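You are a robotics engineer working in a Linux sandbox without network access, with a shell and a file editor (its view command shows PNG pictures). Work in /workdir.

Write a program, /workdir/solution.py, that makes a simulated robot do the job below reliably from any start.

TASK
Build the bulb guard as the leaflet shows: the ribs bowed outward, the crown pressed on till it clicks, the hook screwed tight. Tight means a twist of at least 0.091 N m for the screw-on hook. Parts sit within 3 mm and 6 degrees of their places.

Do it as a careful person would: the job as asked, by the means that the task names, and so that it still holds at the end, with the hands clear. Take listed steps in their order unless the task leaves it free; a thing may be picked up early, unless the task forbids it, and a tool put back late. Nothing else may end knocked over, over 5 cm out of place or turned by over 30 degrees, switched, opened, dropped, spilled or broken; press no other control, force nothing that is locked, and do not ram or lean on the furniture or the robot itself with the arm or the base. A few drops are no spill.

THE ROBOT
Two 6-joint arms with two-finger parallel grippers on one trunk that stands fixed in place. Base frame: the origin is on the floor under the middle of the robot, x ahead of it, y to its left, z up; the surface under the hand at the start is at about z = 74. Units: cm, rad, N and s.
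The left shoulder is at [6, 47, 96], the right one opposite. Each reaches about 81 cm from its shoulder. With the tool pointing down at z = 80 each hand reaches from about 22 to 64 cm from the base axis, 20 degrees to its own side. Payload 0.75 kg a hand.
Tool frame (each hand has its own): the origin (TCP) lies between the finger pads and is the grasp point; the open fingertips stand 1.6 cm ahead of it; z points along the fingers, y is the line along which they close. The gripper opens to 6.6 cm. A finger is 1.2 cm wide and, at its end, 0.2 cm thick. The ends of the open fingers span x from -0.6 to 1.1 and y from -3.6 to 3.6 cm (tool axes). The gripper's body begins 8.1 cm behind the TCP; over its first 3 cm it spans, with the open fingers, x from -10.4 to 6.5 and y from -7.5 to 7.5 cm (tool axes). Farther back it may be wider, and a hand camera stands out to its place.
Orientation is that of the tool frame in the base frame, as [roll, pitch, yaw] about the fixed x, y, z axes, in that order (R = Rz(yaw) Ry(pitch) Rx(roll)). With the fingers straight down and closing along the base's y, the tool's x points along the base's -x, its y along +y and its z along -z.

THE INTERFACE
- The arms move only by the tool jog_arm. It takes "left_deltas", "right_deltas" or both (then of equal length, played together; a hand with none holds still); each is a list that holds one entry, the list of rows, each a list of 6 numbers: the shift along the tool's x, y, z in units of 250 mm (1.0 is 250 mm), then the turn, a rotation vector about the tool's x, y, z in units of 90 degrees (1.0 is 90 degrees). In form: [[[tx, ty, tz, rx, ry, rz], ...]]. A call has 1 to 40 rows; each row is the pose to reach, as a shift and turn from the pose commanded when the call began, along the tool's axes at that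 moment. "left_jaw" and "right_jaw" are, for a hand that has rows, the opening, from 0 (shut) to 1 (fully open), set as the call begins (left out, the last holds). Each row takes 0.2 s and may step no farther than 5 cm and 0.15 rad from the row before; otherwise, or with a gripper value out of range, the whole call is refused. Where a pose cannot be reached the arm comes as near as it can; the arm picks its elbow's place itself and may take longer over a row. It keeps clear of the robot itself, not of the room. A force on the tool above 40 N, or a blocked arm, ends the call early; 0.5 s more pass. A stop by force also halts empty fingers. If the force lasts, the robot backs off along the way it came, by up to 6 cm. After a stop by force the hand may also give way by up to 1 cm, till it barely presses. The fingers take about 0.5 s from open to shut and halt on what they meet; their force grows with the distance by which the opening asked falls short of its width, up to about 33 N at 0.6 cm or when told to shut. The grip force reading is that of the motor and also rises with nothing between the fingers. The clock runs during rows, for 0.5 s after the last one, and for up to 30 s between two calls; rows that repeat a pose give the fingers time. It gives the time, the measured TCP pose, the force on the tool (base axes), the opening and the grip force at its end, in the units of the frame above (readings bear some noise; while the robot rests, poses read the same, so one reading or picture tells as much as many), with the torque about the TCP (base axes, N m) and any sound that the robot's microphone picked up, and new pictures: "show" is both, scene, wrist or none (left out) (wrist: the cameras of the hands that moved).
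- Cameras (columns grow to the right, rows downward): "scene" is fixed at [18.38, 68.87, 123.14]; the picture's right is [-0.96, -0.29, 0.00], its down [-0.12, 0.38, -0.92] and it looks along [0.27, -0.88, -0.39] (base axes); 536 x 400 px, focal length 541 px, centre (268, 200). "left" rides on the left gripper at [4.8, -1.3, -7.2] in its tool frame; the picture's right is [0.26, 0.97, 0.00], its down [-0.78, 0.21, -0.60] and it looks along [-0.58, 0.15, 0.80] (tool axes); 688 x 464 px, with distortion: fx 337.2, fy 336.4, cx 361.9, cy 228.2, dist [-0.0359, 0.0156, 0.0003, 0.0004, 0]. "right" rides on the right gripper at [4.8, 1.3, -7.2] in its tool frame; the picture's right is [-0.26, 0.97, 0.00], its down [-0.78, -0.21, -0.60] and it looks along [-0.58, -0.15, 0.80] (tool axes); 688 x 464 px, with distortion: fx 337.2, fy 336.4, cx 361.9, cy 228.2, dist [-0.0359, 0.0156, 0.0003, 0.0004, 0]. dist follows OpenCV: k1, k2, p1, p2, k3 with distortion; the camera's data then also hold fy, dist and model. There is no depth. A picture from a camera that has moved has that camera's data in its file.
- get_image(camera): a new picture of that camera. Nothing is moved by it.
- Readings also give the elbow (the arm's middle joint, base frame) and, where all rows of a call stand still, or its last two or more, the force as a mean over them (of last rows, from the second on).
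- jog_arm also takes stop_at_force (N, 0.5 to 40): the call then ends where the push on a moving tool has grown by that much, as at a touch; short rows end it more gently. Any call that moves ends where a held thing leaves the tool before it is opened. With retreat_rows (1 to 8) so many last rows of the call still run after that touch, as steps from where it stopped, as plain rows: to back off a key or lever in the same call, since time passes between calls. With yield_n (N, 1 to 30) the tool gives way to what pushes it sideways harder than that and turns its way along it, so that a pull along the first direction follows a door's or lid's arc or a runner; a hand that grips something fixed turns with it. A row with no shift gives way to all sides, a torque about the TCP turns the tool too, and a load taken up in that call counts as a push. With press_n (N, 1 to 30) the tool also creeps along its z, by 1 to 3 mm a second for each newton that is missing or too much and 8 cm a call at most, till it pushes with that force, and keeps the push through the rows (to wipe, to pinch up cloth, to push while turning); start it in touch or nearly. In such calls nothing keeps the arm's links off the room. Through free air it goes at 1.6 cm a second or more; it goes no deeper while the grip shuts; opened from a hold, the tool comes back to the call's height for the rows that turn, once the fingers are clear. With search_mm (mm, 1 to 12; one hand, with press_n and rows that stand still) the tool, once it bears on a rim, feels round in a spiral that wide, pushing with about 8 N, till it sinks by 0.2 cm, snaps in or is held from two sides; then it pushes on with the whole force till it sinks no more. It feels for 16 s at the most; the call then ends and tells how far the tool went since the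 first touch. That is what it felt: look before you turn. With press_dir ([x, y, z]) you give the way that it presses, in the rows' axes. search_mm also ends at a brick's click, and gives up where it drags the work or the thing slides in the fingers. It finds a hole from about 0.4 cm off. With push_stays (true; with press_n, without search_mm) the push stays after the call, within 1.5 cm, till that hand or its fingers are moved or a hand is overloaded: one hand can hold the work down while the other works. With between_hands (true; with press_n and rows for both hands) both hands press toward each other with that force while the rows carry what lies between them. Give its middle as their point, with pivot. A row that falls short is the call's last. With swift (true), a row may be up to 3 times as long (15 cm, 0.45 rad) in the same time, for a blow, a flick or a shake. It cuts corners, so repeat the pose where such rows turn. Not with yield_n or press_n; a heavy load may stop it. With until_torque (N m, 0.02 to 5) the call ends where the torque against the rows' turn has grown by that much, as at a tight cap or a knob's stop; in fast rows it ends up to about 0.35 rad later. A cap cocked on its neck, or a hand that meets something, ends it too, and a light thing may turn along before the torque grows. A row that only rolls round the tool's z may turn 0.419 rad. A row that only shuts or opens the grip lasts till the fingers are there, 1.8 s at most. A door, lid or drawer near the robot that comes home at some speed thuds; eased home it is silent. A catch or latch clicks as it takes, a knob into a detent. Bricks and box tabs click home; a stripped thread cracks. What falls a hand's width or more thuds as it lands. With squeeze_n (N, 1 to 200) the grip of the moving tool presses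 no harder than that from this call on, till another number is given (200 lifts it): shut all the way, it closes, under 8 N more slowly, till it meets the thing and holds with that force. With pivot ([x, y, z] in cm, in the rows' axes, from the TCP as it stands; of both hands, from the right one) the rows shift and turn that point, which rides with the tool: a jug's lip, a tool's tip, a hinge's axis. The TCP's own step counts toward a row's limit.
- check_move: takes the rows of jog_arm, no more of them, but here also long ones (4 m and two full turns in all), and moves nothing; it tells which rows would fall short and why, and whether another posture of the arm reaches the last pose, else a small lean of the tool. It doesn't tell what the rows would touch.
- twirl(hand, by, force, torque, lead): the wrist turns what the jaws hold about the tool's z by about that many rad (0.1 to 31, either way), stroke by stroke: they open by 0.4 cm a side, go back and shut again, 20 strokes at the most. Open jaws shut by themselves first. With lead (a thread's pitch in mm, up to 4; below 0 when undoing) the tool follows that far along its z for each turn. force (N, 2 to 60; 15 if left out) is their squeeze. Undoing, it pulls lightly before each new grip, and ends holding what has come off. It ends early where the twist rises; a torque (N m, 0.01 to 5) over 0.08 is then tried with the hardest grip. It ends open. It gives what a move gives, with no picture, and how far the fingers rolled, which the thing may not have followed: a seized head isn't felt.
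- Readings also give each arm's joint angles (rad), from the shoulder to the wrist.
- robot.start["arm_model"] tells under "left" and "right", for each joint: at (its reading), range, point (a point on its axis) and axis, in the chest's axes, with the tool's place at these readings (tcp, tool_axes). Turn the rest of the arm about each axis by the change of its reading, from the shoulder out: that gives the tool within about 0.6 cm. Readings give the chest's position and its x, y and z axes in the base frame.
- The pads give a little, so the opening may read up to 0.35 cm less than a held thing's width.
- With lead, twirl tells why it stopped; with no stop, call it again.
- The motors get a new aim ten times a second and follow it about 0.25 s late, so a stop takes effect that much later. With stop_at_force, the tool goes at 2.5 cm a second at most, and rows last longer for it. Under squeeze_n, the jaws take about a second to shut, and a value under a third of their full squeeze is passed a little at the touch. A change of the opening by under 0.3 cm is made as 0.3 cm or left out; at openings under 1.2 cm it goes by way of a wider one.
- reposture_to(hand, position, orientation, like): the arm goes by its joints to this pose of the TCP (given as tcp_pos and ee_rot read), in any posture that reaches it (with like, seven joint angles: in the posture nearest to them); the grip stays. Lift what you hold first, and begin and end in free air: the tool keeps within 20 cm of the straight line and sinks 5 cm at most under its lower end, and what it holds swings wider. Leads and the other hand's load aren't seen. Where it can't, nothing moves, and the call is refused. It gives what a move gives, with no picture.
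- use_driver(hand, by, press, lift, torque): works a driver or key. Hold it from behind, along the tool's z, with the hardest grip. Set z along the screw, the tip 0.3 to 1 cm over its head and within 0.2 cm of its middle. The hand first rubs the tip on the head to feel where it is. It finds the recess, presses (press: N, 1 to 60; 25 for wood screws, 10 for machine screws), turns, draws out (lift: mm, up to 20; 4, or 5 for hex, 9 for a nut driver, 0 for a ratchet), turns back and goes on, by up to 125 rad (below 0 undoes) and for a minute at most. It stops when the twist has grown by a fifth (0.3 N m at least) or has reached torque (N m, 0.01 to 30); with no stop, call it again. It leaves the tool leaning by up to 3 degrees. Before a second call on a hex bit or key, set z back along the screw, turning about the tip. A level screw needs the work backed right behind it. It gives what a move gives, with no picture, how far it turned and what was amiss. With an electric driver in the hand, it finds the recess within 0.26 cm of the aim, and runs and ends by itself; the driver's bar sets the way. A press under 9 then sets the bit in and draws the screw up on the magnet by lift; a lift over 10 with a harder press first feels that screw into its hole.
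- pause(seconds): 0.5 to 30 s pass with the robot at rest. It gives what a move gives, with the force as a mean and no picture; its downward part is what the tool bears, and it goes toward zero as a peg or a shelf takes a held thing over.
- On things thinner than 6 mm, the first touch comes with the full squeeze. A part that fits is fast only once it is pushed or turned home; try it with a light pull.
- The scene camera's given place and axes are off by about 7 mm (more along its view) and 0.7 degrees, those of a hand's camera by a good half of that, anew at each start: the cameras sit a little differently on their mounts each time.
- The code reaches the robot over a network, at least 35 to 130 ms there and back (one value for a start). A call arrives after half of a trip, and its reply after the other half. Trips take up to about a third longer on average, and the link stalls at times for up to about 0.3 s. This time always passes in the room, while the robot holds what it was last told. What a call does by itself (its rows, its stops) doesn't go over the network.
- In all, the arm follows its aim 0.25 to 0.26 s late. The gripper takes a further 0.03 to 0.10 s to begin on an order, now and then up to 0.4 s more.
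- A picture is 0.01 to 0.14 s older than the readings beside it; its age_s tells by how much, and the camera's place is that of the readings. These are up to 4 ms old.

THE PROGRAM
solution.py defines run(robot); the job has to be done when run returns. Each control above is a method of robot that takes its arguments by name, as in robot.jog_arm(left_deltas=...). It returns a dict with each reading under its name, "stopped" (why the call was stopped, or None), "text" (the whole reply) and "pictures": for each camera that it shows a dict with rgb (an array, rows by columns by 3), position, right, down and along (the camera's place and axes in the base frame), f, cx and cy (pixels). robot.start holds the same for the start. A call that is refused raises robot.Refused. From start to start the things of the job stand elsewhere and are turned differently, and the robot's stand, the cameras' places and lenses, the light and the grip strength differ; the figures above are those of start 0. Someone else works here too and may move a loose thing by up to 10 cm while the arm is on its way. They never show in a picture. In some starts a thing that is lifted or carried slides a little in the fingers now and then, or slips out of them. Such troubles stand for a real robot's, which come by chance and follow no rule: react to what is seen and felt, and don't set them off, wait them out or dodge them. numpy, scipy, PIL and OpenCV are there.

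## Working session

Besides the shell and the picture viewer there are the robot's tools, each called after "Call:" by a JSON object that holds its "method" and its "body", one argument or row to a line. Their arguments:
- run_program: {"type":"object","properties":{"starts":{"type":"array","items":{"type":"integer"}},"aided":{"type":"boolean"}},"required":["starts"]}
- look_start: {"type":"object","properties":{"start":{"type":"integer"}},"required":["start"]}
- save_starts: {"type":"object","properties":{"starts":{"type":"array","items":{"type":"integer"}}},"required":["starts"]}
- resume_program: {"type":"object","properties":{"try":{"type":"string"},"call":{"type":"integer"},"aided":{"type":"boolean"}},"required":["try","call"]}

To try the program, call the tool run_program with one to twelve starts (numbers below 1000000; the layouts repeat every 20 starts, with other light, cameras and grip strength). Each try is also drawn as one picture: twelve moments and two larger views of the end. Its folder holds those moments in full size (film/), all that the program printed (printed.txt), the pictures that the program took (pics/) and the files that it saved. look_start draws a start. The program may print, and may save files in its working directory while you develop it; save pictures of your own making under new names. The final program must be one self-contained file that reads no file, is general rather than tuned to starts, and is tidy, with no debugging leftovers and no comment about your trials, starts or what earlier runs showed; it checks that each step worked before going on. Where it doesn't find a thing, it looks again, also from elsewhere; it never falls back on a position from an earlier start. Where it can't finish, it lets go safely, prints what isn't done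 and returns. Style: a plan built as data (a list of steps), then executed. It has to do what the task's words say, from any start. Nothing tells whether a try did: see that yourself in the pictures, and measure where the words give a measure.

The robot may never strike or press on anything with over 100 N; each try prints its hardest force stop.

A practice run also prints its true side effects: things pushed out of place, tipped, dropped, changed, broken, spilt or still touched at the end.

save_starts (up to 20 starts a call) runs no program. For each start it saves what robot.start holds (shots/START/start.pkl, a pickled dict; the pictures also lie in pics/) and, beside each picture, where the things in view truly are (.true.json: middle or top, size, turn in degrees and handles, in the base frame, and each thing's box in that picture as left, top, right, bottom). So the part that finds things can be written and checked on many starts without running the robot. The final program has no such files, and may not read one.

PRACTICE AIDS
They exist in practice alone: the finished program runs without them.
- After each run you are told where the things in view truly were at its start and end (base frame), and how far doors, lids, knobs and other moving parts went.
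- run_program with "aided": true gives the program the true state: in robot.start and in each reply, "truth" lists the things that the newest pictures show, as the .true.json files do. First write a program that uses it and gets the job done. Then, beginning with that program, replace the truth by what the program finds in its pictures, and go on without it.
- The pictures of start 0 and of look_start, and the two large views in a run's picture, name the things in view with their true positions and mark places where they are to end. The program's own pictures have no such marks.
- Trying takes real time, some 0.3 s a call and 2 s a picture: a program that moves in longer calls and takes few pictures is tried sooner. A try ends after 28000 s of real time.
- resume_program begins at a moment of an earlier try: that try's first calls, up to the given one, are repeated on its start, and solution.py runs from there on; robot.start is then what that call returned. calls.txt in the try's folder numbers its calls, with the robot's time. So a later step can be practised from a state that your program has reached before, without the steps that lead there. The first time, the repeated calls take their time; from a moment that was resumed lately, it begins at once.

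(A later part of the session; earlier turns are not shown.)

```bash
cd /workdir && cat src/a_geometry.py src/d_arm.py
```

```text
import itertools
from collections import namedtuple

import cv2
import numpy as np
from scipy.spatial import cKDTree
from scipy.spatial.transform import Rotation

# ---------------------------------------------------------------- poses (cm, rad)

DEG = np.pi / 180
DOWN = np.diag([-1.0, 1.0, -1.0])


def skew(w):
    return np.array([[0, -w[2], w[1]], [w[2], 0, -w[0]], [-w[1], w[0], 0]], float)


def rotation(w):
    angle, k = np.linalg.norm(w), skew(w)
    if angle < 1e-9:
        return np.eye(3) + k
    return np.eye(3) + np.sin(angle) / angle * k + (1 - np.cos(angle)) / angle**2 * k @ k


def pose(turn=None, at=(0, 0, 0)):
    m = np.eye(4)
    m[:3, 3] = at
    if turn is not None:
        m[:3, :3] = turn
    return m


def shift(x=0.0, y=0.0, z=0.0):
    return pose(None, (x, y, z))


def about(axis, degrees):
    return pose(rotation(np.eye(3)["xyz".index(axis)] * degrees * DEG))


def inverse(m):
    return pose(m[:3, :3].T, -m[:3, :3].T @ m[:3, 3])


def twist(x):
    return pose(rotation(x[3:]), x[:3])


def untwist(m):
    return np.r_[m[:3, 3], Rotation.from_matrix(m[:3, :3]).as_rotvec()]


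def adjoint(m):
    turn = m[:3, :3]
    return np.block([[turn, skew(m[:3, 3]) @ turn], [np.zeros((3, 3)), turn]])


def apply(m, points):
    return np.asarray(points, float) @ m[:3, :3].T + m[:3, 3]


def squared_up(axes):
    u, _, v = np.linalg.svd(np.array(axes, float).T)
    return u @ v


def between(a, b, t):
    step = untwist(inverse(a) @ b)
    return a @ twist(step * t)


def heading(m):
    return np.arctan2(m[1, 0], m[0, 0]) / DEG


def tilt(m):
    return np.arccos(np.clip(m[2, 2], -1, 1)) / DEG


def wrapped(degrees, period=360):
    return (degrees + period / 2) % period - period / 2


def spread(xy=0.0, z=0.0, tip=0.0, yaw=0.0):
    """Standard deviations of a pose, from cm and degrees."""
    return np.array([xy, xy, z, tip * DEG, tip * DEG, yaw * DEG])


# ---------------------------------------------------------------- shapes of the parts

WOOD, BLOCK, ORANGE, GREY, BLACK, FINGER, HOLE, INK, ROOM = range(9)


class Mesh:
    """Quad surfaces, each a grid of rings with one paint, and flat marks drawn on them."""

    def __init__(self, surfaces, marks=(), floor=False):
        verts, faces, paint, edges = [], [], [], []
        for grid, colour in surfaces:
            rows, cols = grid.shape[:2]
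            i, j = [a.ravel() for a in np.indices((rows - 1, cols))]
            k = (j + 1) % cols
            quads = np.c_[i * cols + j, i * cols + k, (i + 1) * cols + k, (i + 1) * cols + j]
            quads += sum(map(len, verts))
            face = i * cols + j + len(paint)
            edges.append(np.c_[quads[:, 1], quads[:, 2], face, face - j + k])
            edges.append(np.c_[quads[:, 2], quads[:, 3], face, face + cols][i < rows - 2])
            verts.append(grid.reshape(-1, 3))
            faces.append(quads)
            paint += [colour] * len(quads)
        self.verts, self.faces, self.edges = np.vstack(verts), np.vstack(faces), np.vstack(edges)
        self.paint, self.floor = np.array(paint), floor
        corners = self.verts[self.faces]
        normal = np.cross(corners[:, 2] - corners[:, 0], corners[:, 3] - corners[:, 1])
        self.normal = normal / (np.linalg.norm(normal, axis=1)[:, None] + 1e-12)
        self.centre = corners.mean(1)
        self.sharp = (self.normal[self.edges[:, 2]] * self.normal[self.edges[:, 3]]).sum(1) < 0.6
        self.starts = np.vstack([self.verts[self.edges[:, 0]]] + [p for p, _ in marks])
        self.ends = np.vstack([self.verts[self.edges[:, 1]]] + [np.roll(p, -1, 0) for p, _ in marks])
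        self.edge_paint = np.concatenate([self.paint[self.edges[:, 2]]] + [[c] * len(p) for p, c in marks])
        along = np.vstack([self.starts + t * (self.ends - self.starts) for t in (0, 0.25, 0.5, 0.75)])
        self.cloud = along[np.unique(np.round(along / 0.6), axis=0, return_index=True)[1]]


def circle(radius, z, n=40):
    angle = np.arange(n) * 2 * np.pi / n
    radius = radius * (1 + (np.pi / n) ** 2 / 3)
    return np.c_[radius * np.cos(angle), radius * np.sin(angle), np.full(n, z)]


def lathe(profile, n=40):
    return np.array([circle(radius, z, n) for radius, z in profile])


def rect(x0, x1, y0, y1, z):
    return np.array([[x0, y0, z], [x1, y0, z], [x1, y1, z], [x0, y1, z]], float)


def capped(rings):
    first, last = [np.tile(ring.mean(0), (len(ring), 1)) for ring in (rings[0], rings[-1])]
    return np.array([first, *rings, last])


def box(x0, x1, y0, y1, z0, z1):
    return capped([rect(x0, x1, y0, y1, z0), rect(x0, x1, y0, y1, z1)])


def sweep(path, section):
    """A section (across, y) drawn along a path in the x-z plane."""
    path = np.array(path, float)
    way = np.diff(path, axis=0)
    way /= np.linalg.norm(way, axis=1)[:, None]
    mitre = np.vstack([way[:1], way[:-1] + way[1:], way[-1:]])
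    mitre /= (mitre * np.vstack([way, way[-1:]])).sum(1)[:, None]
    return capped([np.c_[p[0] + section[:, 0] * u[1], section[:, 1], p[1] - section[:, 0] * u[0]]
                   for p, u in zip(path, mitre)])


def rounded(path, cut):
    path = np.array(path, float)
    out = [path[0]]
    for a, b, c in zip(path, path[1:], path[2:]):
        p, q = [b + (end - b) / np.linalg.norm(end - b) * cut for end in (a, c)]
        out += [(1 - t) ** 2 * p + 2 * t * (1 - t) * b + t * t * q for t in (0, 0.33, 0.67, 1)]
    return out + [path[-1]]


TIP = np.array([0.36, 0.0, 1.68])  # midway between the fingertips, in the tool frame
BOARD_HALF = (15.5, 37.0)
HOLDERS = [(-6.0, 20.5), (-6.0, 26.7), (-6.0, 32.9), (-7.0, -20.5), (-7.0, -26.7), (-7.0, -32.9)]
COLLAR_TOP, SLOT_RADIUS = 1.6, 3.0
RIB_LINE = [(0, 0), (0, 2.67), (2.2, 5.5), (2.2, 9.45), (0.48, 11.96), (0.48, 13.8)]


def board_mesh():
    xs, ys = np.linspace(-1, 1, 7) * BOARD_HALF[0], np.linspace(-1, 1, 14) * BOARD_HALF[1]
    rim = np.array([(x, ys[0]) for x in xs[:-1]] + [(xs[-1], y) for y in ys[:-1]]
                   + [(x, ys[-1]) for x in xs[:0:-1]] + [(xs[0], y) for y in ys[:0:-1]])
    levels = [(0, -2.1), (1, -2.1)] + [(scale, 0) for scale in (1, 0.8, 0.6, 0.4, 0.2, 0)]
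    rings = np.array([np.c_[rim * scale, np.full(len(rim), z)] for scale, z in levels])
    return Mesh([(rings, WOOD)], [(circle(4.655, 0, 48), INK)], floor=True)


def finger_mesh(opening):
    """Both fingers: the tapering tips, and behind them a rough hull that only hides things."""
    surfaces = []
    for side in (1, -1):
        rings = []
        for back in (7.0, 5.3, 3.6, 1.8, 0.0):
            y = sorted(side * (opening / 2 + d) for d in (0.01 + 0.095 * back, 0.18 + 0.441 * back))
            rings.append(rect(-0.14 - 0.355 * back, 0.86 + 0.196 * back, *y, 1.68 - back))
        surfaces.append((capped(rings), FINGER))
        y = sorted(side * (opening / 2 + d) for d in (0.5, 3.7))
        surfaces.append((box(-2.6, 2.4, *y, -6.0, -4.2), ROOM))
    return Mesh(surfaces)


SLOT_MARKS = [(apply(about("z", 60 * k), rect(2.735, 3.275, -0.52, 0.52, COLLAR_TOP)), HOLE) for k in range(6)]
HOOK_LINE = [(1.42 * np.cos(a), 3.82 + 1.42 * np.sin(a)) for a in np.linspace(0, 225, 16) * DEG] + [(0, 2.1), (0, 1.4)]
MESHES = {
    "board": board_mesh(),
    "holders": Mesh([(box(x - 0.97, x + 0.97, y - 1.215, y + 1.215, 0, 1.2), BLOCK) for x, y in HOLDERS]),
    "collar": Mesh([(lathe([(2.1, 0.8), (2.1, 0), (3.9, 0), (3.9, 1.6), (2.1, 1.6), (2.1, 0.8)]), ORANGE)],
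                   SLOT_MARKS),
    "bush": Mesh([(lathe([(1.7, 1), (1.7, 0), (2.05, 0), (2.05, 1.2), (2.5, 1.2), (2.5, 1.43), (2.04, 1.43),
                          (2.04, 2.47), (1.7, 2.47), (1.7, 1)], 32), BLACK)]),
    "rib": Mesh([(sweep(rounded(RIB_LINE, 0.8), rect(-0.223, 0.223, -0.5, 0.5, 0)), GREY),
                 (box(2.42, 2.92, -0.5, 0.5, 6.43, 6.775), GREY)]),
    "hoop": Mesh([(lathe([(5.55, 0.7), (5.55, 0), (5.93, 0), (5.93, 1.38), (5.55, 1.38), (5.55, 0.7)], 48),
                   ORANGE)]),
    "crown": Mesh([(lathe([(0, 0), (4.27, 0), (4.27, 1.25), (2.7, 1.25), (1.19, 1.25)]), ORANGE),
                   (lathe([(1.19, 1.25), (1.19, 2.53), (0.32, 2.53), (0.32, 3.33), (0, 3.33)], 20), ORANGE)]),
    "hook": Mesh([(lathe([(0, 0), (1.3, 0), (1.3, 1.1), (0.3, 1.46), (0, 1.46)], 24), BLACK),
                  (sweep(HOOK_LINE, circle(0.28, 0, 10)), BLACK)]),
}


def round_probes(paint, inner, outer, top):
    return paint, circle(inner, top, 16), np.array([circle(outer, z, 16) for z in (0, top)])


def board_probes():
    sides = [(x * BOARD_HALF[0], y, 0, x, 0, 0) for x in (1, -1) for y in np.linspace(-33, 33, 12)]
    ends = [(x, y * BOARD_HALF[1], 0, 0, y, 0) for y in (1, -1) for x in np.linspace(-12, 12, 9)]
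    rim, outward = np.hsplit(np.array(sides + ends), 2)
    return WOOD, rim - 1.5 * outward, np.array([rim + 1.5 * outward - [0, 0, z] for z in (0, 2.1)])


def rib_probes():
    heights = np.linspace(0.6, 13.2, 12)
    line = np.c_[np.interp(heights, *np.transpose(RIB_LINE)[::-1]), 0 * heights, heights]
    return GREY, line, np.array([line + (1.1, 1.1, 0), line - (1.1, 1.1, 0)])


def fallen_hook_probes():
    line = np.array([(0, 0, 0.3), (0, 0, 0.8), (0, 0, 1.8)] * 2 + [(x, 0, z) for x, z in HOOK_LINE[:16:3]])
    outward = np.array([(0, 0, -1)] * 6 + [(x / 1.42, 0, (z - 3.82) / 1.42) for x, z in HOOK_LINE[:16:3]])
    return BLACK, line, np.array([line + outward * (1.2, 0, 1.2), line + outward * (1.2, 0, 2.4)])


# For searching: a paint, points on the thing, and for each of them two points beside it.
PROBES = {"board": board_probes(), "collar": round_probes(ORANGE, 3.4, 4.6, 1.6),
          "bush": round_probes(BLACK, 1.85, 3.1, 2.0), "hoop": round_probes(ORANGE, 5.74, 6.7, 1.0),
          "crown": round_probes(ORANGE, 3.7, 5.0, 1.25), "hook": round_probes(BLACK, 0.8, 2.0, 1.2),
          "fallen rib": rib_probes(), "fallen hook": fallen_hook_probes()}


def kind(name):
    return name.split()[0]
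# ---------------------------------------------------------------- moving an arm

# How far each motor's aim has to lead its joint before the joint follows, going up and going down.
LEAD = {1: np.array([3, -1, -1, 2, 8, 3]) * 1e-3, -1: np.array([-3, -36, -13, -2, -7, -3]) * 1e-3}
LEARNING = np.array([0.6, 0.7, 0.4, 0.5, 0.4, 0.5])
STIFFNESS = np.array([43, 265, 227, 10, 37, 10]) * 100.0  # N cm per rad
FULL_OPENING = 6.6
LEAN = 3.0
POSTURES = np.array([[0.8, 0.6, 1.5, turn, 1.3, 0.0] for turn in (1.3, -1.3)])


class Trouble(Exception):
    """A step did not go as planned."""


class Arm:
    """Moves one arm by its joints, leading each of them by its own friction and sag."""

    def __init__(self, cell, hand):
        self.cell, self.belief, self.hand = cell, cell.belief, hand
        self.chain, self.camera = cell.belief.chains[hand], hand + " camera"
        self.lead = {way: lead.copy() for way, lead in LEAD.items()}
        self.aim, self.leading = self.angles.copy(), False

    @property
    def angles(self):
        return self.belief.angles[self.hand]

    @property
    def opening(self):
        return self.belief.opening[self.hand]

    @property
    def tool(self):
        return self.belief.where(self.hand)

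    @property
    def sag(self):
        """The lead that leaves each joint in the middle of its friction."""
        return (self.lead[1] + self.lead[-1]) / 2

    @property
    def load(self):
        return next((name for name in self.belief.things() if self.belief.parent[name] == self.hand), None)

    @property
    def point(self):
        """The held part's origin, or else the fingertips, in the tool's frame."""
        return self.belief.local[self.load][:3, 3] if self.load else TIP

    def joints_for(self, goal, near=None, lean=0.0):
        """The encoder angles that put the true tool at the goal, or None where it is out of reach.

        Just beyond reach the tool may lean toward the shoulder by so many degrees.
        """
        offsets, pivot = self.belief.local[self.hand + " joints"], apply(goal, self.point)
        axis = np.cross(apply(goal, self.chain.wrist) - pivot, self.chain.points[1] - pivot)
        for angle in np.arange(0, lean + 0.1, 0.25) * DEG if self.spare(goal) < 1 else [0]:
            tool = pose(rotation(axis / np.linalg.norm(axis) * angle), pivot) @ shift(*-pivot) @ goal
            for seed in ([self.angles, *POSTURES] if near is None else [near]) * bool(self.spare(tool) > 0.1):
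                q, miss = self.chain.solve(tool @ inverse(self.belief.local[self.hand]), seed + offsets)
                if miss < 0.02 and self.room(q - offsets) > 0:
                    return q - offsets
        return None

    def room(self, q):
        """How much reach is left (cm), or the like for the joint that is nearest to its end."""
        points = self.chain.links(q)[2]
        stretch = self.chain.reach - np.linalg.norm(points[4] - points[1])
        ends = np.minimum(q - self.chain.limits[:, 0], self.chain.limits[:, 1] - q)
        return min(np.sign(q[2] - 0.2) * stretch - 0.33, 10 * (ends.min() - 0.06), 10 * (q[4] - 0.15))

    def spare(self, tool):
        """How much farther than this pose the arm reaches."""
        return self.chain.reach - np.linalg.norm(apply(tool, self.chain.wrist) - self.chain.points[1])

    def tool_at(self, q):
        return self.chain.forward(q + self.belief.local[self.hand + " joints"]) @ self.belief.local[self.hand]

    def send(self, aims, opening=None, **options):
        origin = inverse(self.chain.forward(self.aim))
        rows = [(untwist(origin @ self.chain.forward(q)) / [25, 25, 25, *[np.pi / 2] * 3]).tolist() for q in aims]
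        options[self.hand + "_deltas"] = [rows]
        if opening is not None:
            options[self.hand + "_jaw"] = float(np.clip(opening / FULL_OPENING, 0, 1))
        reply = self.cell.call("jog_arm", **options)
        self.aim, self.leading = aims[-1], True
        if reply["stopped"] or "press_n" in options:
            self.aim = self.angles.copy()
        elif "short by" in reply["text"]:
            self.reposture(self.angles)
            raise Trouble(f"the {self.hand} arm fell short of its way")
        return reply

    def follow(self, path, pace=2.0, free=True, least=3e-4, **options):
        """Runs through these joint angles; in free air it also learns each joint's lead."""
        aims, last, middle = [self.aim], self.angles, self.sag
        for q in path:
            way = np.sign(q - last) * (np.abs(q - last) > least)
            lead = np.where(way > 0, self.lead[1], np.where(way < 0, self.lead[-1], middle))
            q = np.where(way != 0, q, last)
            for aim, longest in ((last + 0.85 * lead + 0.15 * middle, 4.0), (q + lead, pace))[len(aims) > 1:]:
                step = untwist(inverse(self.chain.forward(aims[-1])) @ self.chain.forward(aim))
                count = max(np.linalg.norm(step[:3]) / longest, np.abs(aim - aims[-1]).sum() / 0.14, 1e-6)
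                aims += list(np.linspace(aims[-1], aim, int(np.ceil(count)) + 1)[1:])
            last = q
        if np.abs(aims[-1] - aims[-2]).max() > 0.015:
            aims[-1:] = [aims[-2] + t * (aims[-1] - aims[-2]) for t in (0.55, 0.85, 1)]
        for first in range(1, len(aims), 40):
            reply = self.send(aims[first:first + 40], **options)
            if reply["stopped"]:
                raise Trouble(f"the {self.hand} arm was stopped: {reply['stopped']}")
        if free:
            for sign, lead in self.lead.items():
                learnt = np.clip(self.aim - self.angles, LEAD[sign] - 0.035, LEAD[sign] + 0.035)
                lead[way == sign] += LEARNING[way == sign] * (learnt - lead)[way == sign]
        return reply

    def move(self, goal, lean=LEAN, **options):
        """Goes straight to the goal."""
        here, path = self.tool, [self.angles]
        step = untwist(inverse(here) @ goal)
        count = int(max(np.linalg.norm(step[:3]) / 1.5, np.linalg.norm(step[3:]) / 0.15)) + 1
        for t in np.arange(1, count + 1) / count:
            path.append(self.joints_for(between(here, goal, t), path[-1], lean))
            if path[-1] is None:
                raise Trouble(f"the {self.hand} arm cannot reach {np.round(goal[:3, 3])}")
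        return self.follow(path[1:], **options)

    def nudge(self, target, **options):
        """Moves the arm's point a short way to a target, with the three big joints alone if they reach."""
        at = apply(self.tool, self.point)
        _, axes, points = self.chain.links(self.angles + self.belief.local[self.hand + " joints"])
        q = self.angles + np.r_[np.linalg.solve(np.cross(axes, at - points)[:3].T, target - at), 0, 0, 0]
        if self.room(q) < -0.05:
            return self.move(shift(*(target - at)) @ self.tool, **options)
        return self.follow([q], **options)

    def settle(self, target, within=0.1, tries=3):
        for _ in range(tries):
            if np.linalg.norm(target - apply(self.tool, self.point)) > within:
                self.nudge(target, pace=0.5)

    def grip(self, opening, rows=3):
        """Sets the jaws (cm) while the joints rest."""
        self.send([self.angles + self.sag] * rows, opening)
        self.leading = False

    def relax(self):
        """Takes the lead off the motors, under which a waiting arm would creep on."""
        if self.leading:
            self.grip(None, rows=1)

    def roll(self, by, step, **options):
        """Turns the hand about its own axis, by so much in each row."""
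        turns = np.linspace(0, by, int(abs(by) / step) + 2)[1:]
        return self.send([self.aim + turn * self.chain.roll for turn in turns], **options)

    def screw(self, by, force):
        """Rolls the hand under a steady push downward, and then takes the push off."""
        aims = [self.aim + turn * self.chain.roll for turn in np.linspace(0, by, 10 + int(5 * abs(by)))]
        self.send(aims, press_n=force, press_dir=(-self.tool[2, :3]).tolist())
        self.reposture(self.angles)

    def push(self, force, wiggle=0.0):
        """Pushes down for a moment, each joint led by its own share, so that nothing is pushed aside."""
        _, axes, points = self.chain.links(self.angles + self.belief.local[self.hand + " joints"])
        levers = -np.cross(axes, apply(self.tool, self.point) - points)[:, 2]
        touch = self.angles + self.sag + (self.lead[1] - self.lead[-1]) / 2 * np.clip(levers / 10, -1, 1)
        turns = wiggle * np.array([0, 0, 1, 1, -1, -1, 1, 1, -1, -1, 0, 0])
        reply = self.send([touch + min(row / 4, 1) * force * levers / STIFFNESS + turn * self.chain.roll
                           for row, turn in enumerate(turns)])
        debug("push", force, np.array(reply[self.hand + "_ft_force"]), reply["stopped"])  # DEBUG
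        self.grip(None)

    def reposture(self, q):
        """Goes to these angles by an absolute order, which also makes the motors' aim known again."""
        aim = q + self.sag
        goal = self.chain.forward(aim)
        self.cell.call("reposture_to", hand=self.hand, position=goal[:3, 3].tolist(),
                       orientation=Rotation.from_matrix(goal[:3, :3]).as_euler("xyz").tolist(),
                       like=np.insert(aim, 2, 0).tolist())
        self.aim, self.leading = aim, False


def upright(at, yaw=0.0, lean=0.0, toward=None):
    """A tool pose that points down; its tip is swung by lean toward an azimuth (by default the yaw)."""
    toward = yaw if toward is None else toward
    swing = about("z", toward) @ about("y", -lean) @ about("z", yaw - toward)
    return shift(*at) @ swing @ pose(DOWN)
```

```bash
cd /workdir && cat src/e_cell.py src/h_plan.py
```

```text
# ---------------------------------------------------------------- the robot in its cell

def debug(*a, show=False):  # DEBUG
    text = " ".join(str(np.round(x, 2)) if isinstance(x, (float, np.ndarray)) else str(x) for x in a)  # DEBUG
    open("debug.txt", "a").write(text + "\n")  # DEBUG
    if show: print(text)  # DEBUG

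FOUND, ABSENT = 0.6, 0.45  # shares of a thing's outline
NUDGED, TUMBLED = spread(0.6, yaw=6), spread(0.6, 0.6, 6, 6)
SLIDING = np.array([0.15, 0.03, 0.45, 1 * DEG, 4 * DEG, 4 * DEG])
TURNS = {"collar": range(0, 360, 20), "hook": range(0, 360, 30)}
FALLEN = {"rib": [shift(z=0.5) @ about("x", side) @ shift(-1.2, 0, -7) for side in (90, -90)],
          "hook": [shift(z=1.25) @ about("x", 103) @ about("z", side) @ shift(z=-1.1) for side in (0, 180)]}
LEAFLET = np.array(list(itertools.product([0], np.arange(-36, 37, 2.0), np.arange(0, 29, 2.0))))
LEAFLET[:, 0] = 18.5 + 0.4 * LEAFLET[:, 2]
STAND = np.vstack([list(itertools.product([12, 15, 18], np.arange(-40, 41, 2.0), [78, 81, 83.5]))]
                  + [circle(11.5, z, 30) + (6, y, 0) for y in (47, -47) for z in range(84, 101, 4)])
HAND_BOXES = np.array([[[-4.0, -7.5, -16], [4.0, 7.5, -8.1]], [[-10.4, -3.5, -16], [6.5, 3.5, -8.1]],
                       [[3.0, -3.3, -10], [6.8, 3.3, -6.5]], [[-4.0, -4.0, -24], [4.0, 4.0, -16]]])
HAND_CLOUD = np.vstack([list(itertools.product(*np.linspace(low, high, 6).T)) for low, high in HAND_BOXES]
                       + [finger_mesh(FULL_OPENING).cloud[::6]])
LEVERS = np.array([40, 40, 30, 15, 20, 5])
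DETOURS = [((0, 0, 0), ())] + sorted(
    (((out * np.cos(a), out * np.sin(a), up), stations) for up in (0, 3, 7, 12, 18) for out in (0, 4, 8, 14)
     for a in np.arange(8 if out else 1) * np.pi / 4 for stations in ((0.5,), (0, 1), (0,), (1,))
     if up or out), key=lambda detour: np.linalg.norm(np.multiply(detour[0], (1.5, 1.5, 1))))


def agreement(seen, names=None):
    """How well these things, by default all but the fingers, were found on the whole."""
    names = set(seen) - set(HANDS) if names is None else set(seen) & set(names)
    shares = np.array([(seen[name][0], np.sqrt(seen[name][1])) for name in names])
    return np.average(shares[:, 0], weights=shares[:, 1]) if names else 0.0


def length(seen, names):
    return sum(seen[name][1] for name in names if name in seen)


class Obstacles:
    def __init__(self, points, floor, load):
        self.points, self.floor, self.load = points, floor, load
        self.tree = cKDTree(points)

    def for_body(self, tool):
        points = apply(inverse(tool), self.points)[:, None]
        outside = np.maximum(np.maximum(HAND_BOXES[:, 0] - points, points - HAND_BOXES[:, 1]), 0)
        return min(np.sqrt((outside**2).sum(2).min()), apply(tool, HAND_CLOUD[:648])[:, 2].min() - self.floor)

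    def for_fingers(self, tool, opening):
        x, y, z = apply(inverse(tool), self.points).T
        back, across = np.clip(TIP[2] - z, 0, 7), np.abs(y) - opening / 2
        outside = [np.maximum(-0.14 - 0.355 * back - x, x - 0.86 - 0.196 * back),
                   np.maximum(0.08 * back - across, across - 0.2 - 0.42 * back), np.maximum(z - TIP[2], -8.1 - z)]
        return np.linalg.norm(np.maximum(outside, 0), axis=0).min()

    def clearance(self, tool, opening):
        load = apply(tool, np.vstack([self.load, TIP]))
        return min(self.for_body(tool), self.for_fingers(tool, opening), self.tree.query(load)[0].min(),
                   load[:, 2].min() - self.floor)


class Cell:
    def __init__(self, robot):
        self.robot, start = robot, robot.start
        self.belief = Belief({hand: Chain(start["arm_model"][hand], start["chest position"]) for hand in HANDS})
        self.read(start)
        self.arms = {hand: Arm(self, hand) for hand in HANDS}
        self.mounts, self.restlessness, self.pictures, self.seen, self.heard = {}, {}, [], {}, ""
        for hand in HANDS:
            camera = Picture(start["pictures"][hand], hand + " camera")
            self.mounts[hand] = inverse(self.belief.where(hand)) @ camera.read
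            self.belief.put(hand + " camera", hand, self.mounts[hand], spread(0.3, 0.4, 0.4, 0.4))

    def read(self, reply):
        self.reply = reply
        for hand, chain in self.belief.chains.items():
            tool = pose(Rotation.from_euler("xyz", reply[hand + "_ee_rot"]).as_matrix(), reply[hand + "_tcp_pos"])
            self.belief.moved(hand, chain.solve(tool, np.array(reply[hand + "_joint angles"])[JOINTS])[0])
            self.belief.opening[hand] = reply[hand + "_grip_width"]

    def call(self, control, **arguments):
        reply = getattr(self.robot, control)(**arguments)
        self.heard += str(reply.get("heard") or "")
        if "left_tcp_pos" in reply:
            self.read(reply)
        return reply

    def picture(self, camera):
        picture = Picture(self.call("get_image", camera=camera)["pictures"][camera], camera + " camera")
        if camera in HANDS:
            tool = picture.read @ inverse(self.mounts[camera])
            self.belief.moved(camera, self.belief.chains[camera].solve(tool, self.belief.angles[camera])[0])
        return picture

    def holder(self, name):
        return self.belief.parent[name] if self.belief.parent[name] in HANDS else None

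    def look(self, *cameras):
        """Updates the belief from new pictures; returns for each thing in view whether it is as believed."""
        for arm in self.arms.values():
            arm.relax()
        self.pictures = [self.picture(camera) for camera in cameras]
        belief = self.belief
        for name in belief.things():
            belief.loosen(name, self.restlessness.get(name, spread()))
        before = belief.snapshot()
        seen = belief.fit(self.pictures)
        if agreement(seen) < 0.8:
            plain = belief.snapshot()
            belief.restore(before)
            again = belief.fit(self.pictures, rough=[(belief.family("board"), 40)])
            if agreement(again) > agreement(seen):
                seen = again
            else:
                belief.restore(plain)
        astray = [name for name, (share, count) in seen.items() if share < FOUND and count >= 12]
        if astray:
            belief.restore(before)
            seen.update(belief.fit(self.pictures, without=astray))
        for root in sorted({belief.root(name) for name in astray} - {"board", "holders", *HANDS}):
            if agreement(seen, belief.family(root)) < 0.7:
                seen.update(self.trace(root, seen))
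        for name in astray:
            if kind(name) == "rib" and belief.parent[name] == "collar" and seen[name][0] < FOUND:
                seen.update(self.trace(name, seen))
        self.seen = seen
        return {name: agreement(seen, belief.family(name)) > ABSENT
                for name in belief.things() if length(seen, belief.family(name)) >= 12}

    def guesses(self, name):
        """Where a part may have got to, each with its doubt and the pixels to search; and in which pictures."""
        local, hand = self.belief.local[name], self.holder(name)
        own = [picture for picture in self.pictures if kind(picture.camera) == hand]
        turns = (0, 20, -20, 40, -40) if name in TURNS else (0,)
        if own:
            return [(shift(*TIP) @ about("y", tip) @ shift(*-TIP) @ shift(z=0.3) @ local @ about("z", turn), SLIDING, 26)
                    for tip in (0, 8, -8, 17, -17, 27, -27) for turn in turns], own
        if kind(name) == "rib" and not hand and tilt(local) < 20:
            return [(local @ about("y", tip), spread(0.03, 0.03, 2, 2), 4) for tip in (0, 3, -3, 6, -6)], self.pictures
        sigma = TUMBLED if hand or tilt(local) > 5 else NUDGED + 2 * self.restlessness.get(name, spread())
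        return [(local @ about("z", turn), scale * sigma, span)
                for turn in turns[:3] for scale, span in ((0.4, 10), (1, 24), (2, 50))], self.pictures

    def trace(self, name, seen):
        """Looks for a part near where it was believed: nudged where it stands, or slid in the fingers."""
        belief = self.belief
        before, family, (guesses, pictures) = belief.snapshot(), belief.family(name), self.guesses(name)
        best = (max(FOUND + 0.1, agreement(seen, family) + 0.1), {}, before)
        local = belief.local[name]  # DEBUG
        for guess, sigma, span in guesses:
            belief.local[name] = guess
            belief.loosen(name, sigma)
            seen = belief.fit(pictures, rough=[(family, span)])
            if agreement(seen, family) > best[0] and length(seen, family) >= 12:
                best = (agreement(seen, family), {other: seen[other] for other in family if other in seen},
                        belief.snapshot())
            belief.restore(before)
            if best[0] > 0.85:
                break
        belief.restore(best[2])
        debug("trace", name, self.holder(name), bool(best[1]), round(best[0], 2), untwist(inverse(local) @ belief.local[name]) / spread(1, 1, 1, 1), "call", self.n, show=bool(self.holder(name)))  # DEBUG
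        return best[1]

    def which(self, name, parent, poses, sigma, least=FOUND, span=None):
        """Which of these poses the newest pictures show a part in, if any; the belief then holds it."""
        belief = self.belief
        before = belief.snapshot()
        best = (least, None, before)
        for number, local in enumerate(poses):
            belief.put(name, parent, local, sigma)
            family = belief.family(name)
            seen = belief.fit(self.pictures, rough=[(family, span)] if span else ())
            if agreement(seen, family) > best[0] and length(seen, family) >= belief.unhidden(self.pictures[0], name) / 2:
                best = (agreement(seen, family), number, belief.snapshot())
            belief.restore(before)
        belief.restore(best[2])
        return best[1]

    def spot(self, name, anyhow=False):
        """Searches the newest picture for a part that stands on the board; anyhow, also propped up or fallen."""
        belief, picture = self.belief, self.pictures[0]
        grid = [np.arange(-half - 2, half + 2, 0.4) for half in BOARD_HALF]
        belief.missing.add(name)
        if name in PROBES:
            top = next((part for part in ("crown", "hoop") if part in belief.local and belief.root(part) == name), name)
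            raised = shift(z=belief.where(top, name)[2, 3]) if top != name else np.eye(4)
            for score, place in belief.scan(picture, PROBES[top], "board", [raised], *grid):
                poses = [place @ inverse(raised) @ about("z", turn) for turn in TURNS.get(name, [0])]
                for sigma in ([spread(0.5, yaw=15 * (name in TURNS))] + [2 * TUMBLED] * anyhow) * bool(score > 0.4):
                    if self.which(name, "board", poses, sigma, 0.8, 10) is not None:
                        return True
        if anyhow and kind(name) in FALLEN:
            stances = [about("z", turn) @ stance for stance in FALLEN[kind(name)] for turn in range(0, 360, 6)]
            for score, place in belief.scan(picture, PROBES["fallen " + kind(name)], "board", stances, *grid):
                poses = [place @ shift(1.2 * (name != "hook")) @ about("z", turn) @ shift(-1.2 * (name != "hook"))
                         for turn in range(0, 360, 45)]
                if score > 0.3 and self.which(name, "board", poses, TUMBLED, 0.75, 10) is not None:
                    return True
        return False

    def obstacles(self, hand, ignore=()):
        belief = self.belief
        names = [name for name in belief.things() if name != "board" and name not in ignore]
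        held = [name for name in names if belief.rides_on(name, hand)]
        points = [apply(belief.where(name), MESHES[kind(name)].cloud) for name in names if name not in held]
        points += [apply(belief.where("board"), LEAFLET), STAND]
        points += [apply(belief.where(other), HAND_CLOUD) for other in HANDS if other not in (hand, *ignore)]
        load = [apply(belief.where(name, hand), MESHES[kind(name)].cloud[::2]) for name in held]
        return Obstacles(np.vstack(points), belief.where("board")[2, 3], np.vstack(load + [np.zeros((0, 3))]))

    def travel(self, hand, goal, opening=None, pace=2.5):
        """Takes a hand through free air, around whatever stands in the way."""
        arm, room = self.arms[hand], self.obstacles(hand)
        start, end = arm.angles, arm.joints_for(goal, lean=LEAN)
        if end is None:
            raise Trouble(f"the {hand} arm cannot reach {np.round(goal[:3, 3])}")
        width = max(arm.opening, opening or 0)
        tight = np.array([0.85 * room.clearance(arm.tool_at(q), width) for q in (start, end)])
        best = (0.0, None)
        for offset, stations in DETOURS:
            guesses = [start + t * (end - start) for t in stations]
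            way = [start] + [arm.joints_for(shift(*offset) @ arm.tool_at(q), q, 4 * LEAN) for q in guesses] + [end]
            if any(q is None for q in way):
                continue
            share = np.inf
            for q in np.vstack([np.linspace(a, b, int(np.abs(b - a) @ LEVERS) + 2)[1:] for a, b in zip(way, way[1:])]):
                wanted = np.clip((tight + 0.2 * np.abs(q - [start, end]) @ LEVERS).min(), 0.05, 2.5)
                share = min(share, room.clearance(arm.tool_at(q), width) / wanted)
                if share <= best[0]:
                    break
            else:
                best = (share, way[1:])
            if best[0] >= 1:
                break
        if best[0] < 0.5:
            raise Trouble(f"the {hand} hand has no free way to {np.round(goal[:3, 3])}")
        return arm.follow(best[1], pace=pace, opening=opening)
# ---------------------------------------------------------------- the plan

PLAN = [
    ("find the jig board and the parts", Builder.survey),
    ("stand the collar within reach of both hands", Builder.set_collar),
    ("seat the bush in the collar", Builder.set_bush),
    *[(f"stand {name} in a slot, bowed outward", Builder.set_rib, name) for name in RIBS],
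    ("lower the hoop over the ribs", Builder.set_hoop),
    ("press the crown on till it clicks", Builder.set_crown),
    ("start the hook on the crown's stud", Builder.start_hook),
    ("screw the hook tight", Builder.tighten_hook),
    ("take the hands clear", Builder.withdraw),
    ("look the finished guard over", Builder.inspect),
]
TRIES = 6


def carry_out(builder, text, action, *arguments):
    """Does one step of the plan, recovering and trying again where it goes wrong."""
    for attempt in range(TRIES):
        try:
            if attempt:
                builder.recover()
            action(builder, *arguments)
            return True
        except Exception as trouble:  # a refused call or a failed fit must not leave a part in the air either
            print(f"{text}: {trouble}")
            if not isinstance(trouble, Trouble): import traceback, sys; traceback.print_exc(file=sys.stdout)  # DEBUG
    return False


def run(robot):
    builder = Builder(robot)
    for number, step in enumerate(PLAN):
        if not carry_out(builder, *step):
            builder.give_up()
            print("Not done: " + "; ".join(text for text, *_ in PLAN[number:]))
            return
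    print("The bulb guard is built.")
```

```bash
cd /workdir && cat src/f_hands.py
```

```text
# ---------------------------------------------------------------- handling parts

SIDE = {"left": 1, "right": -1}
OTHER = {"left": "right", "right": "left"}
LOOSE = ("collar", "crown", "hoop", "bush", "hook")
RIBS = [f"rib {k + 1}" for k in range(6)]
IN_HAND = np.array([0.01, 0.003, 0.02, 0.05 * DEG, 0.05 * DEG, 0.1 * DEG])
GRIPPED = np.array([0.1, 0.2, 0.05, 2 * DEG, 1 * DEG, 2 * DEG])
RADIUS = {"collar": 3.9, "bush": 2.5, "hoop": 5.9, "crown": 4.3, "hook": 1.7, "rib": 0.0}
KEEP_AWAY = {"bush": 7.5, "hoop": 13.0, "crown": 14.5, "hook": 14.0}  # from where the guard is built
VANTAGES = [(30, (58, 48, 70, 35), (0, 30, -30, 60)), (36, (75, 62, 50), (50, -50, 0))]  # distance, steeps, sides


class NoGrip(Trouble):
    """No hand can take a part in a way that suits its goal."""


def pinch(at, yaw, lean=0.0):
    """The tool pose with the fingertips at this point, leaning about the line along which they close."""
    return upright(at, yaw, lean) @ shift(*-TIP)


def grips(at, every, yaws=(0,)):
    """Tool poses all around a part, each with its lean."""
    return [(about("z", turn) @ shift(z=0.008 * abs(lean)) @ pinch(at, yaw, lean), abs(lean))
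            for turn in range(0, 360, every) for yaw in yaws for lean in (0, 8, -8, 16, -16, 26, -26)]


def side_grips(points, every, slants):
    """Tool poses all around a part's length, slanted by so much from its axis."""
    return [(shift(*at) @ about("z", turn) @ about("y", slant) @ pinch((0, 0, -0.25), yaw), abs(slant - slants[0]))
            for at in points for turn in range(0, 360, every) for slant in slants for yaw in (0, 180)]


def turned(place, every):
    return [place @ about("z", turn) for turn in range(0, 360, every)]


def flat(local):
    return shift(*local[:2, 3]) @ about("z", heading(local))


# What the opening may read in a hold, how far the fingers open for it, and the grips in the part's frame.
Grasp = namedtuple("Grasp", "narrowest widest opening grips")
RIB_GRIP = pinch((0.75, 0, 11.2), 0)
GRASP = {"collar": Grasp(1.45, 1.95, 3.6, grips((3.0, 0, 0.45), 30, (90, -90))),
         "bush": Grasp(3.65, 4.2, 5.8, grips((0, 0, 1.7), 30)),
         "rib": Grasp(0.65, 1.15, 3.0, [(RIB_GRIP, 0)]),
         "hoop": Grasp(0.12, 0.55, 2.4, grips((5.74, 0, 0.5), 60, (90, -90))),
         "crown": Grasp(2.0, 2.5, 4.2, grips((0, 0, 1.45), 30)),
         "hook": Grasp(2.15, 2.7, 4.6, grips((-0.24, 0, 0.22), 180)),
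         "guard": Grasp(2.0, 2.5, 4.2, grips((0, 0, 14.5), 30)),
         "fallen rib": Grasp(0.2, 1.15, 2.4, side_grips([(2.2, 0, 8.1), (0, 0, 1.5)], 90, (90, 75, 105, 60, 120))),
         "fallen hook": Grasp(2.15, 2.7, 4.4, side_grips([(0, 0, 0.6)], 15, (58, 52, 64)))}


class Handler(Cell):
    """Finds parts, picks them up and sets them down."""

    def __init__(self, robot):
        super().__init__(robot)
        self.site, self.clicked = np.eye(4), False
        self.haunts = {}  # for each part, the places from or to which it has been carried

    def upper_first(self):
        return sorted(self.arms.values(), key=lambda arm: -arm.tool[2, 3])

    def rest(self, hand):
        goal = upright((26, 28 * SIDE[hand], self.belief.where("board")[2, 3] + 27), -25 * SIDE[hand])
        if not self.arms[hand].load and np.linalg.norm(self.arms[hand].tool[:3, 3] - goal[:3, 3]) > 4:
            self.travel(hand, goal)

    def view(self, hand, target, distance, steeps=(80, 65, 50), sides=(0, 30, -30, 60, -60)):
        """Brings a free hand's camera to where it sees this point ahead of its fingertips."""
        arm, room = self.arms[hand], self.obstacles(hand)
        aim = self.mounts[hand] @ about("x", 17)
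        outward = np.arctan2(*(target - arm.chain.points[0])[1::-1]) / DEG
        for steep, side in itertools.product(steeps, sides):
            camera = shift(*target) @ about("z", outward + side - 90) @ about("x", -90 - steep) @ shift(z=-distance)
            goal = camera @ about("z", 180) @ inverse(aim)
            if room.clearance(goal, FULL_OPENING) > 3 and arm.joints_for(goal) is not None:
                self.travel(hand, goal, FULL_OPENING)
                return True
        return False

    def lose(self, name, why):
        self.belief.missing.add(name)
        raise Trouble(f"the {name} {why}")

    def find(self, name):
        """Looks for a part, first where it was last known and then all along the board."""
        belief = self.belief
        near = np.clip(belief.where(name, "board")[:2, 3], (-8, -30), (8, 30)) if name in belief.local else (0, 0)
        spots = sorted(itertools.product((-7, 7), (-28, -10, 10, 28)), key=lambda spot: abs(spot[1] - near[1]))
        for number, (x, y) in enumerate([near, near] + spots):
            target = apply(belief.where("board"), (x, y, 2))
            free = sorted((hand for hand in HANDS if not self.arms[hand].load), key=lambda hand: -SIDE[hand] * target[1])
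            hand = free[-1] if number == 1 and abs(target[1]) < 12 else free[0]
            self.rest(OTHER[hand])
            if self.view(hand, target, *VANTAGES[number % 2]):
                self.look(hand)
                if any(self.which(name, parent, [local], spread(0.15, 0.3, 3, 3), 0.75, 8) is not None
                       for parent, local in self.haunts.get(name, {}).items()) or self.spot(name, anyhow=True):
                    debug("found", name, belief.parent[name], belief.local[name][:3, 3], tilt(belief.local[name]), "view", number, show=True)  # DEBUG
                    return
        raise Trouble(f"the {name} is nowhere to be seen")

    def back_off(self, arm):
        """Opens a hand unless it carries a part, and draws it away from what it is close to."""
        name = arm.load
        if name:
            arm.grip(0.0)
        if name and arm.opening < 0.12:
            self.disown(name)
        if not arm.load:
            arm.grip(arm.opening + 1.0)
        for _ in range(3):
            if self.obstacles(arm.hand).clearance(arm.tool, arm.opening) < 1.2:
                arm.move(shift(z=1.5) @ arm.tool if arm.load else arm.tool @ shift(z=-2), 5 * LEAN, pace=0.7)

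    def disown(self, name):
        self.belief.put(name, "board", flat(self.belief.where(name, "board")), spread())
        self.belief.missing.add(name)
        self.restlessness.pop(name, None)

    def recover(self):
        """Gets the hands clear and finds again what has gone astray."""
        belief = self.belief
        if "board" not in belief.things():
            return
        for arm in self.upper_first():
            self.back_off(arm)
            name = arm.load
            if name and (not self.look(arm.hand).get(name, True) or tilt(belief.local[name]) < 140):
                self.shed(name)
        if "collar" in belief.things() and not self.holder("collar"):
            belief.put("collar", "board", flat(belief.local["collar"]), spread(0.3, yaw=3))
        for name in sorted(belief.missing, key=lambda name: name != "collar"):
            self.find(name)

    def has_fallen(self, name):
        return kind(name) in FALLEN and not self.holder(name) and tilt(self.belief.where(name)) > 45

    def grasp(self, name):
        if name == "collar" and self.clicked:
            return GRASP["guard"]
        return GRASP["fallen " + kind(name) if self.has_fallen(name) else kind(name)]

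    def best_grip(self, hand, name, candidates, goals):
        """The worth, grip and goal that best suit both the part where it is and the part at that goal."""
        arm, room, here = self.arms[hand], self.obstacles(hand, [*self.belief.family(name), OTHER[hand]]), self.belief.where(name)

        def worth(tool):
            if arm.spare(shift(z=2.5) @ tool) < -0.8 or tool[2, 2] > -0.5:
                return -np.inf
            body = min(room.for_body(shift(z=z) @ tool) for z in (0, 3))
            fingers = room.for_fingers(tool, self.grasp(name).opening)
            q = arm.joints_for(shift(z=2.5) @ tool, lean=LEAN) if body > 0.8 and fingers > 0.15 else None
            if q is None:
                return -np.inf
            return min(body, 4) + 3 * min(fingers, 1) + min(arm.room(q), 2 * arm.spare(tool) - 1, 2.5) - 0.3 * abs(q[5])

        ranked = sorted(((0 if self.holder(name) else worth(here @ grip) - lean / 8), k)
                        for k, (grip, lean) in enumerate(candidates))
        best = (-np.inf, None, None)
        for at_start, k in ranked[::-1]:
            if at_start + 8.5 <= best[0] or np.isinf(at_start):
                break
            for goal in goals:
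                total = at_start + worth(goal @ candidates[k][0])
                if total > best[0]:
                    best = (total, candidates[k][0], goal)
        return best

    def take(self, name, goals, most_lean=90):
        """Picks a part up with the hand and grip that suit one of its goals best; returns hand and goal."""
        belief, hand = self.belief, self.holder(name)
        if hand:
            options = {hand: self.best_grip(hand, name, [(belief.where(hand, name), 0)], goals)}
        else:
            candidates = [(grip, lean) for grip, lean in self.grasp(name).grips if lean <= most_lean]
            options = {hand: self.best_grip(hand, name, candidates, goals) for hand in HANDS}
        hand = max(options, key=lambda hand: options[hand][0])
        _, grip, goal = options[hand]
        if grip is None:
            raise NoGrip(f"no hand has a grip on the {name}")
        if not self.holder(name):
            self.rest(OTHER[hand])
            self.close_on(hand, name, grip)
            self.haunts.setdefault(name, {}).setdefault(belief.parent[name], belief.local[name])
            belief.attach(name, hand, GRIPPED)
            self.restlessness[name] = IN_HAND
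            self.arms[hand].move(shift(z=2.5) @ self.arms[hand].tool, 2 * LEAN, pace=0.7)
            self.look(hand)
        return hand, goal

    def fetch(self, name, goals, most_lean=90):
        """Takes a part; one that lies awkwardly is first set down at a better place."""
        if self.has_fallen(name):
            self.park(name)
        try:
            return self.take(name, goals, most_lean)
        except NoGrip:
            self.park(name)
            return self.take(name, goals, most_lean)

    def close_on(self, hand, name, grip):
        """Comes down on a part, looking on the way, and shuts the fingers on it."""
        arm, belief, grasp = self.arms[hand], self.belief, self.grasp(name)
        hover = max(z for z in (2.5, 4.0, 6.0) if z == 2.5 or arm.spare(shift(z=z) @ belief.where(name) @ grip) > 1)
        for height in (hover, 2.4, 0.0):
            goal = shift(z=height) @ belief.where(name) @ grip
            if height == hover:
                self.travel(hand, goal, grasp.opening)
            else:
                arm.move(goal, pace=1.0)
                arm.settle(apply(goal, TIP), 0.15)
            if not self.look(hand).get(name, height == 0):
                if self.holder(name):
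                    raise Trouble(f"the {hand} camera does not see the {name} in the other hand")
                self.lose(name, "is not where it was")
        arm.settle(apply(belief.where(name) @ grip, TIP), 0.15)
        arm.grip(0.0, rows=5)
        if not grasp.narrowest < arm.opening < grasp.widest:
            raise Trouble(f"the {hand} hand did not get the {name} (opening {arm.opening} cm)")

    def hand_over(self, name):
        """Holds a rib up, so that the other hand can take it by its top."""
        belief, giver = self.belief, self.arms[self.holder(name)]
        taker, held = self.arms[OTHER[giver.hand]], belief.where(giver.hand, name)
        room = self.obstacles(giver.hand, [taker.hand])

        def worth(place):
            given = giver.joints_for(place @ held)
            taken = None if given is None else taker.joints_for(shift(z=6) @ place @ RIB_GRIP)
            if taken is None:
                return -np.inf
            return min(giver.room(given), taker.room(taken), room.clearance(place @ held, 3), 4) - abs(given[3])

        height = belief.where("board")[2, 3] + 12
        place = max((shift(x, y * SIDE[giver.hand], height) @ about("z", turn)
                     for x in (27, 33) for y in (-6, 6, 12) for turn in range(0, 360, 20)), key=worth)
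        self.travel(giver.hand, place @ held)
        self.look(giver.hand)
        belief.loosen(giver.hand, spread(0.5, 0.5, 1, 1))
        self.close_on(taker.hand, name, RIB_GRIP)
        belief.attach(name, taker.hand, GRIPPED)
        giver.grip(2.6)
        giver.move(giver.tool @ shift(z=-5), pace=1.0)
        self.rest(giver.hand)
        self.look(taker.hand)

    def bring(self, name, onto, seat, heights, cameras=()):
        """Brings a held part to these heights over its seat on another thing, looking at each of them."""
        belief, hand = self.belief, self.holder(name)
        arm = self.arms[hand]
        if onto != "board":
            self.haunts[name][onto] = seat
        for height in heights:
            goal = shift(z=height) @ belief.where(onto) @ seat @ belief.where(hand, name)
            if np.linalg.norm(untwist(inverse(arm.tool) @ goal) * (1, 1, 1, 10, 10, 10)) > 3.8:
                self.travel(hand, goal)
            else:
                arm.move(goal, pace=1.0)
                arm.settle(apply(goal, arm.point))
            self.check(name, onto, cameras)

    def check(self, name, onto, cameras):
        """Looks whether a held part, and what it is to go on, are as believed."""
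        seen, base = self.look(self.holder(name), *cameras), self.belief.root(onto)
        if not seen.get(name, True):
            raise Trouble(f"the {name} has shifted in the fingers")
        if base != "board" and not seen.get(base, True):
            self.lose(base, "is not where it was")

    def sink(self, name, onto, seat, depth, attempts, is_home, mouth=lambda: 0, cameras=()):
        """Touches a held part down lightly around an opening, so far over its seat, till it is home."""
        belief, hand = self.belief, self.holder(name)
        arm = self.arms[hand]

        def place(x, y, z):
            return belief.where(onto) @ seat @ shift(x, y, z)

        def offset():
            return (inverse(seat) @ belief.where(name, onto))[:3, 3]

        # An arm that is held up by what it touches slides away from its shoulder.
        outward = (place(0, 0, 0)[:3, 3] - arm.chain.points[1]) @ place(0, 0, 0)[:3, :2]
        slides, stalls = [0.15 * outward / np.linalg.norm(outward)], 0
        for attempt in attempts:
            reached = min(offset()[2], depth)
            if reached < depth - 0.3 and stalls < 2:
                aim, stalls = np.zeros(2), stalls + 1
                arm.move(place(0, 0, reached - 0.3) @ belief.where(hand, name), pace=0.2, free=False)
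            else:
                around = 0.02 * np.sqrt(attempt) * np.array([np.cos(2.4 * attempt), np.sin(2.4 * attempt)])
                aim, stalls, reached = mouth() + around - 0.6 * np.mean(slides, 0), 0, depth
                arm.move(place(*aim, depth + 0.4) @ belief.where(hand, name), pace=0.5, free=False)
                arm.settle(place(*aim, depth + 0.3)[:3, 3])
            first = aim  # DEBUG
            while reached > -0.1:
                arm.nudge(place(*aim, max(reached - 0.35, -0.2))[:3, 3], pace=0.2, free=False)
                if offset()[2] > reached - 0.15:
                    break
                reached = offset()[2]
                aim = aim * (reached > depth - 0.3)
            landed = offset()  # DEBUG
            self.check(name, onto, cameras)
            debug("sink", name, hand, attempt, "aim", first, "landed", landed, "seen", offset(), "tilt", untwist(inverse(seat) @ belief.where(name, onto))[3:] / DEG, "mouth", mouth(), "call", self.n)  # DEBUG
            if is_home(offset()):
                return True
            if offset()[2] > depth - 0.3:
                slides.append(np.clip(offset()[:2] - aim, -0.3, 0.3))
        return False

    def let_go(self, name, parent, local, sigma, opening):
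        """Opens the hand on a part that now rests at this pose, draws back and looks whether it does."""
        belief, hand = self.belief, self.holder(name)
        arm = self.arms[hand]
        arm.grip(opening)
        self.restlessness.pop(name)
        belief.put(name, parent, local, sigma)
        top = max(apply(belief.where(other), MESHES[kind(other)].cloud)[:, 2].max()
                  for other in belief.family(belief.root(name)))
        arm.move(shift(z=max(top + 1.0 - apply(arm.tool, TIP)[2], 3.0)) @ arm.tool, 4 * LEAN, pace=1.0)
        if not self.look(hand).get(name, False):
            self.lose(name, "is not where it was let go")

    def put_down(self, name, goal):
        """Stands a held part on the board."""
        arm, belief = self.arms[self.holder(name)], self.belief
        seat = inverse(belief.where("board")) @ goal
        self.bring(name, "board", seat, (2.4, 0.6))
        arm.nudge((belief.where("board") @ seat)[:3, 3] - (0, 0, 0.2), pace=0.3, free=False)
        self.let_go(name, "board", flat(belief.where(name, "board")), spread(0.15, yaw=2), arm.opening + 1.6)

    def free_spot(self, name, hands, height=9.0):
        """A place on the board for a part: near it, free, and within easy reach of one of these hands."""
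        belief, radius = self.belief, RADIUS[kind(name)]
        board, here = belief.where("board"), belief.where(name, "board")[:2, 3]
        others = np.vstack([apply(belief.where(other, "board"), MESHES[kind(other)].cloud)
                            for other in belief.things() if other not in (name, "board")])
        low, tall = cKDTree(others[:, :2]), cKDTree(np.vstack([others[others[:, 2] > 8, :2], [[99, 99]]]))

        def worth(spot):
            reach = max(self.arms[hand].spare(board @ upright((*spot, height))) for hand in hands)
            margins = (low.query(spot)[0] - radius - 2, tall.query(spot)[0] - (8 if radius else 4), reach - 1.5,
                       np.linalg.norm(spot - self.site[:2, 3]) - KEEP_AWAY.get(name, 0), 1.5)
            return min(margins) - 0.03 * np.linalg.norm(spot - here)

        spots = itertools.product(*[np.arange(radius + 3 - half, half - radius - 3) for half in BOARD_HALF])
        return board @ shift(*max(np.array(list(spots)), key=worth))

    def park(self, name):
        """Moves a part to a free place on the board; one that has fallen over is stood up there."""
        stance, place = np.eye(4), self.belief.where(name)
        if self.has_fallen(name):
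            axis = np.cross(place[:3, 2], (0, 0, 1))
            stance = pose(rotation(axis / np.linalg.norm(axis) * (tilt(place) - 18) * DEG) @ place[:3, :3], (0, 0, 0.5))
        spot = self.free_spot(name, [self.holder(name)] if self.holder(name) else HANDS)
        self.put_down(name, self.take(name, [goal @ stance for goal in turned(spot, 30)])[1])

    def shed(self, name):
        """Lets a part go just over a free place, however it hangs in the fingers."""
        belief, hand = self.belief, self.holder(name)
        arm, place = self.arms[hand], belief.where(name)
        lowest = apply(place, MESHES[kind(name)].cloud)[:, 2].min()
        step = self.free_spot(name, [hand], arm.tool[2, 3] - lowest + 3)[:3, 3] - (*place[:2, 3], lowest)
        self.travel(hand, shift(*step) @ shift(z=2.5) @ arm.tool)
        arm.move(shift(z=-2.1) @ arm.tool, pace=0.4, free=False)
        arm.grip(arm.opening + 1.6)
        self.disown(name)
        arm.move(shift(z=6) @ arm.tool, 5 * LEAN, pace=1.0)
```

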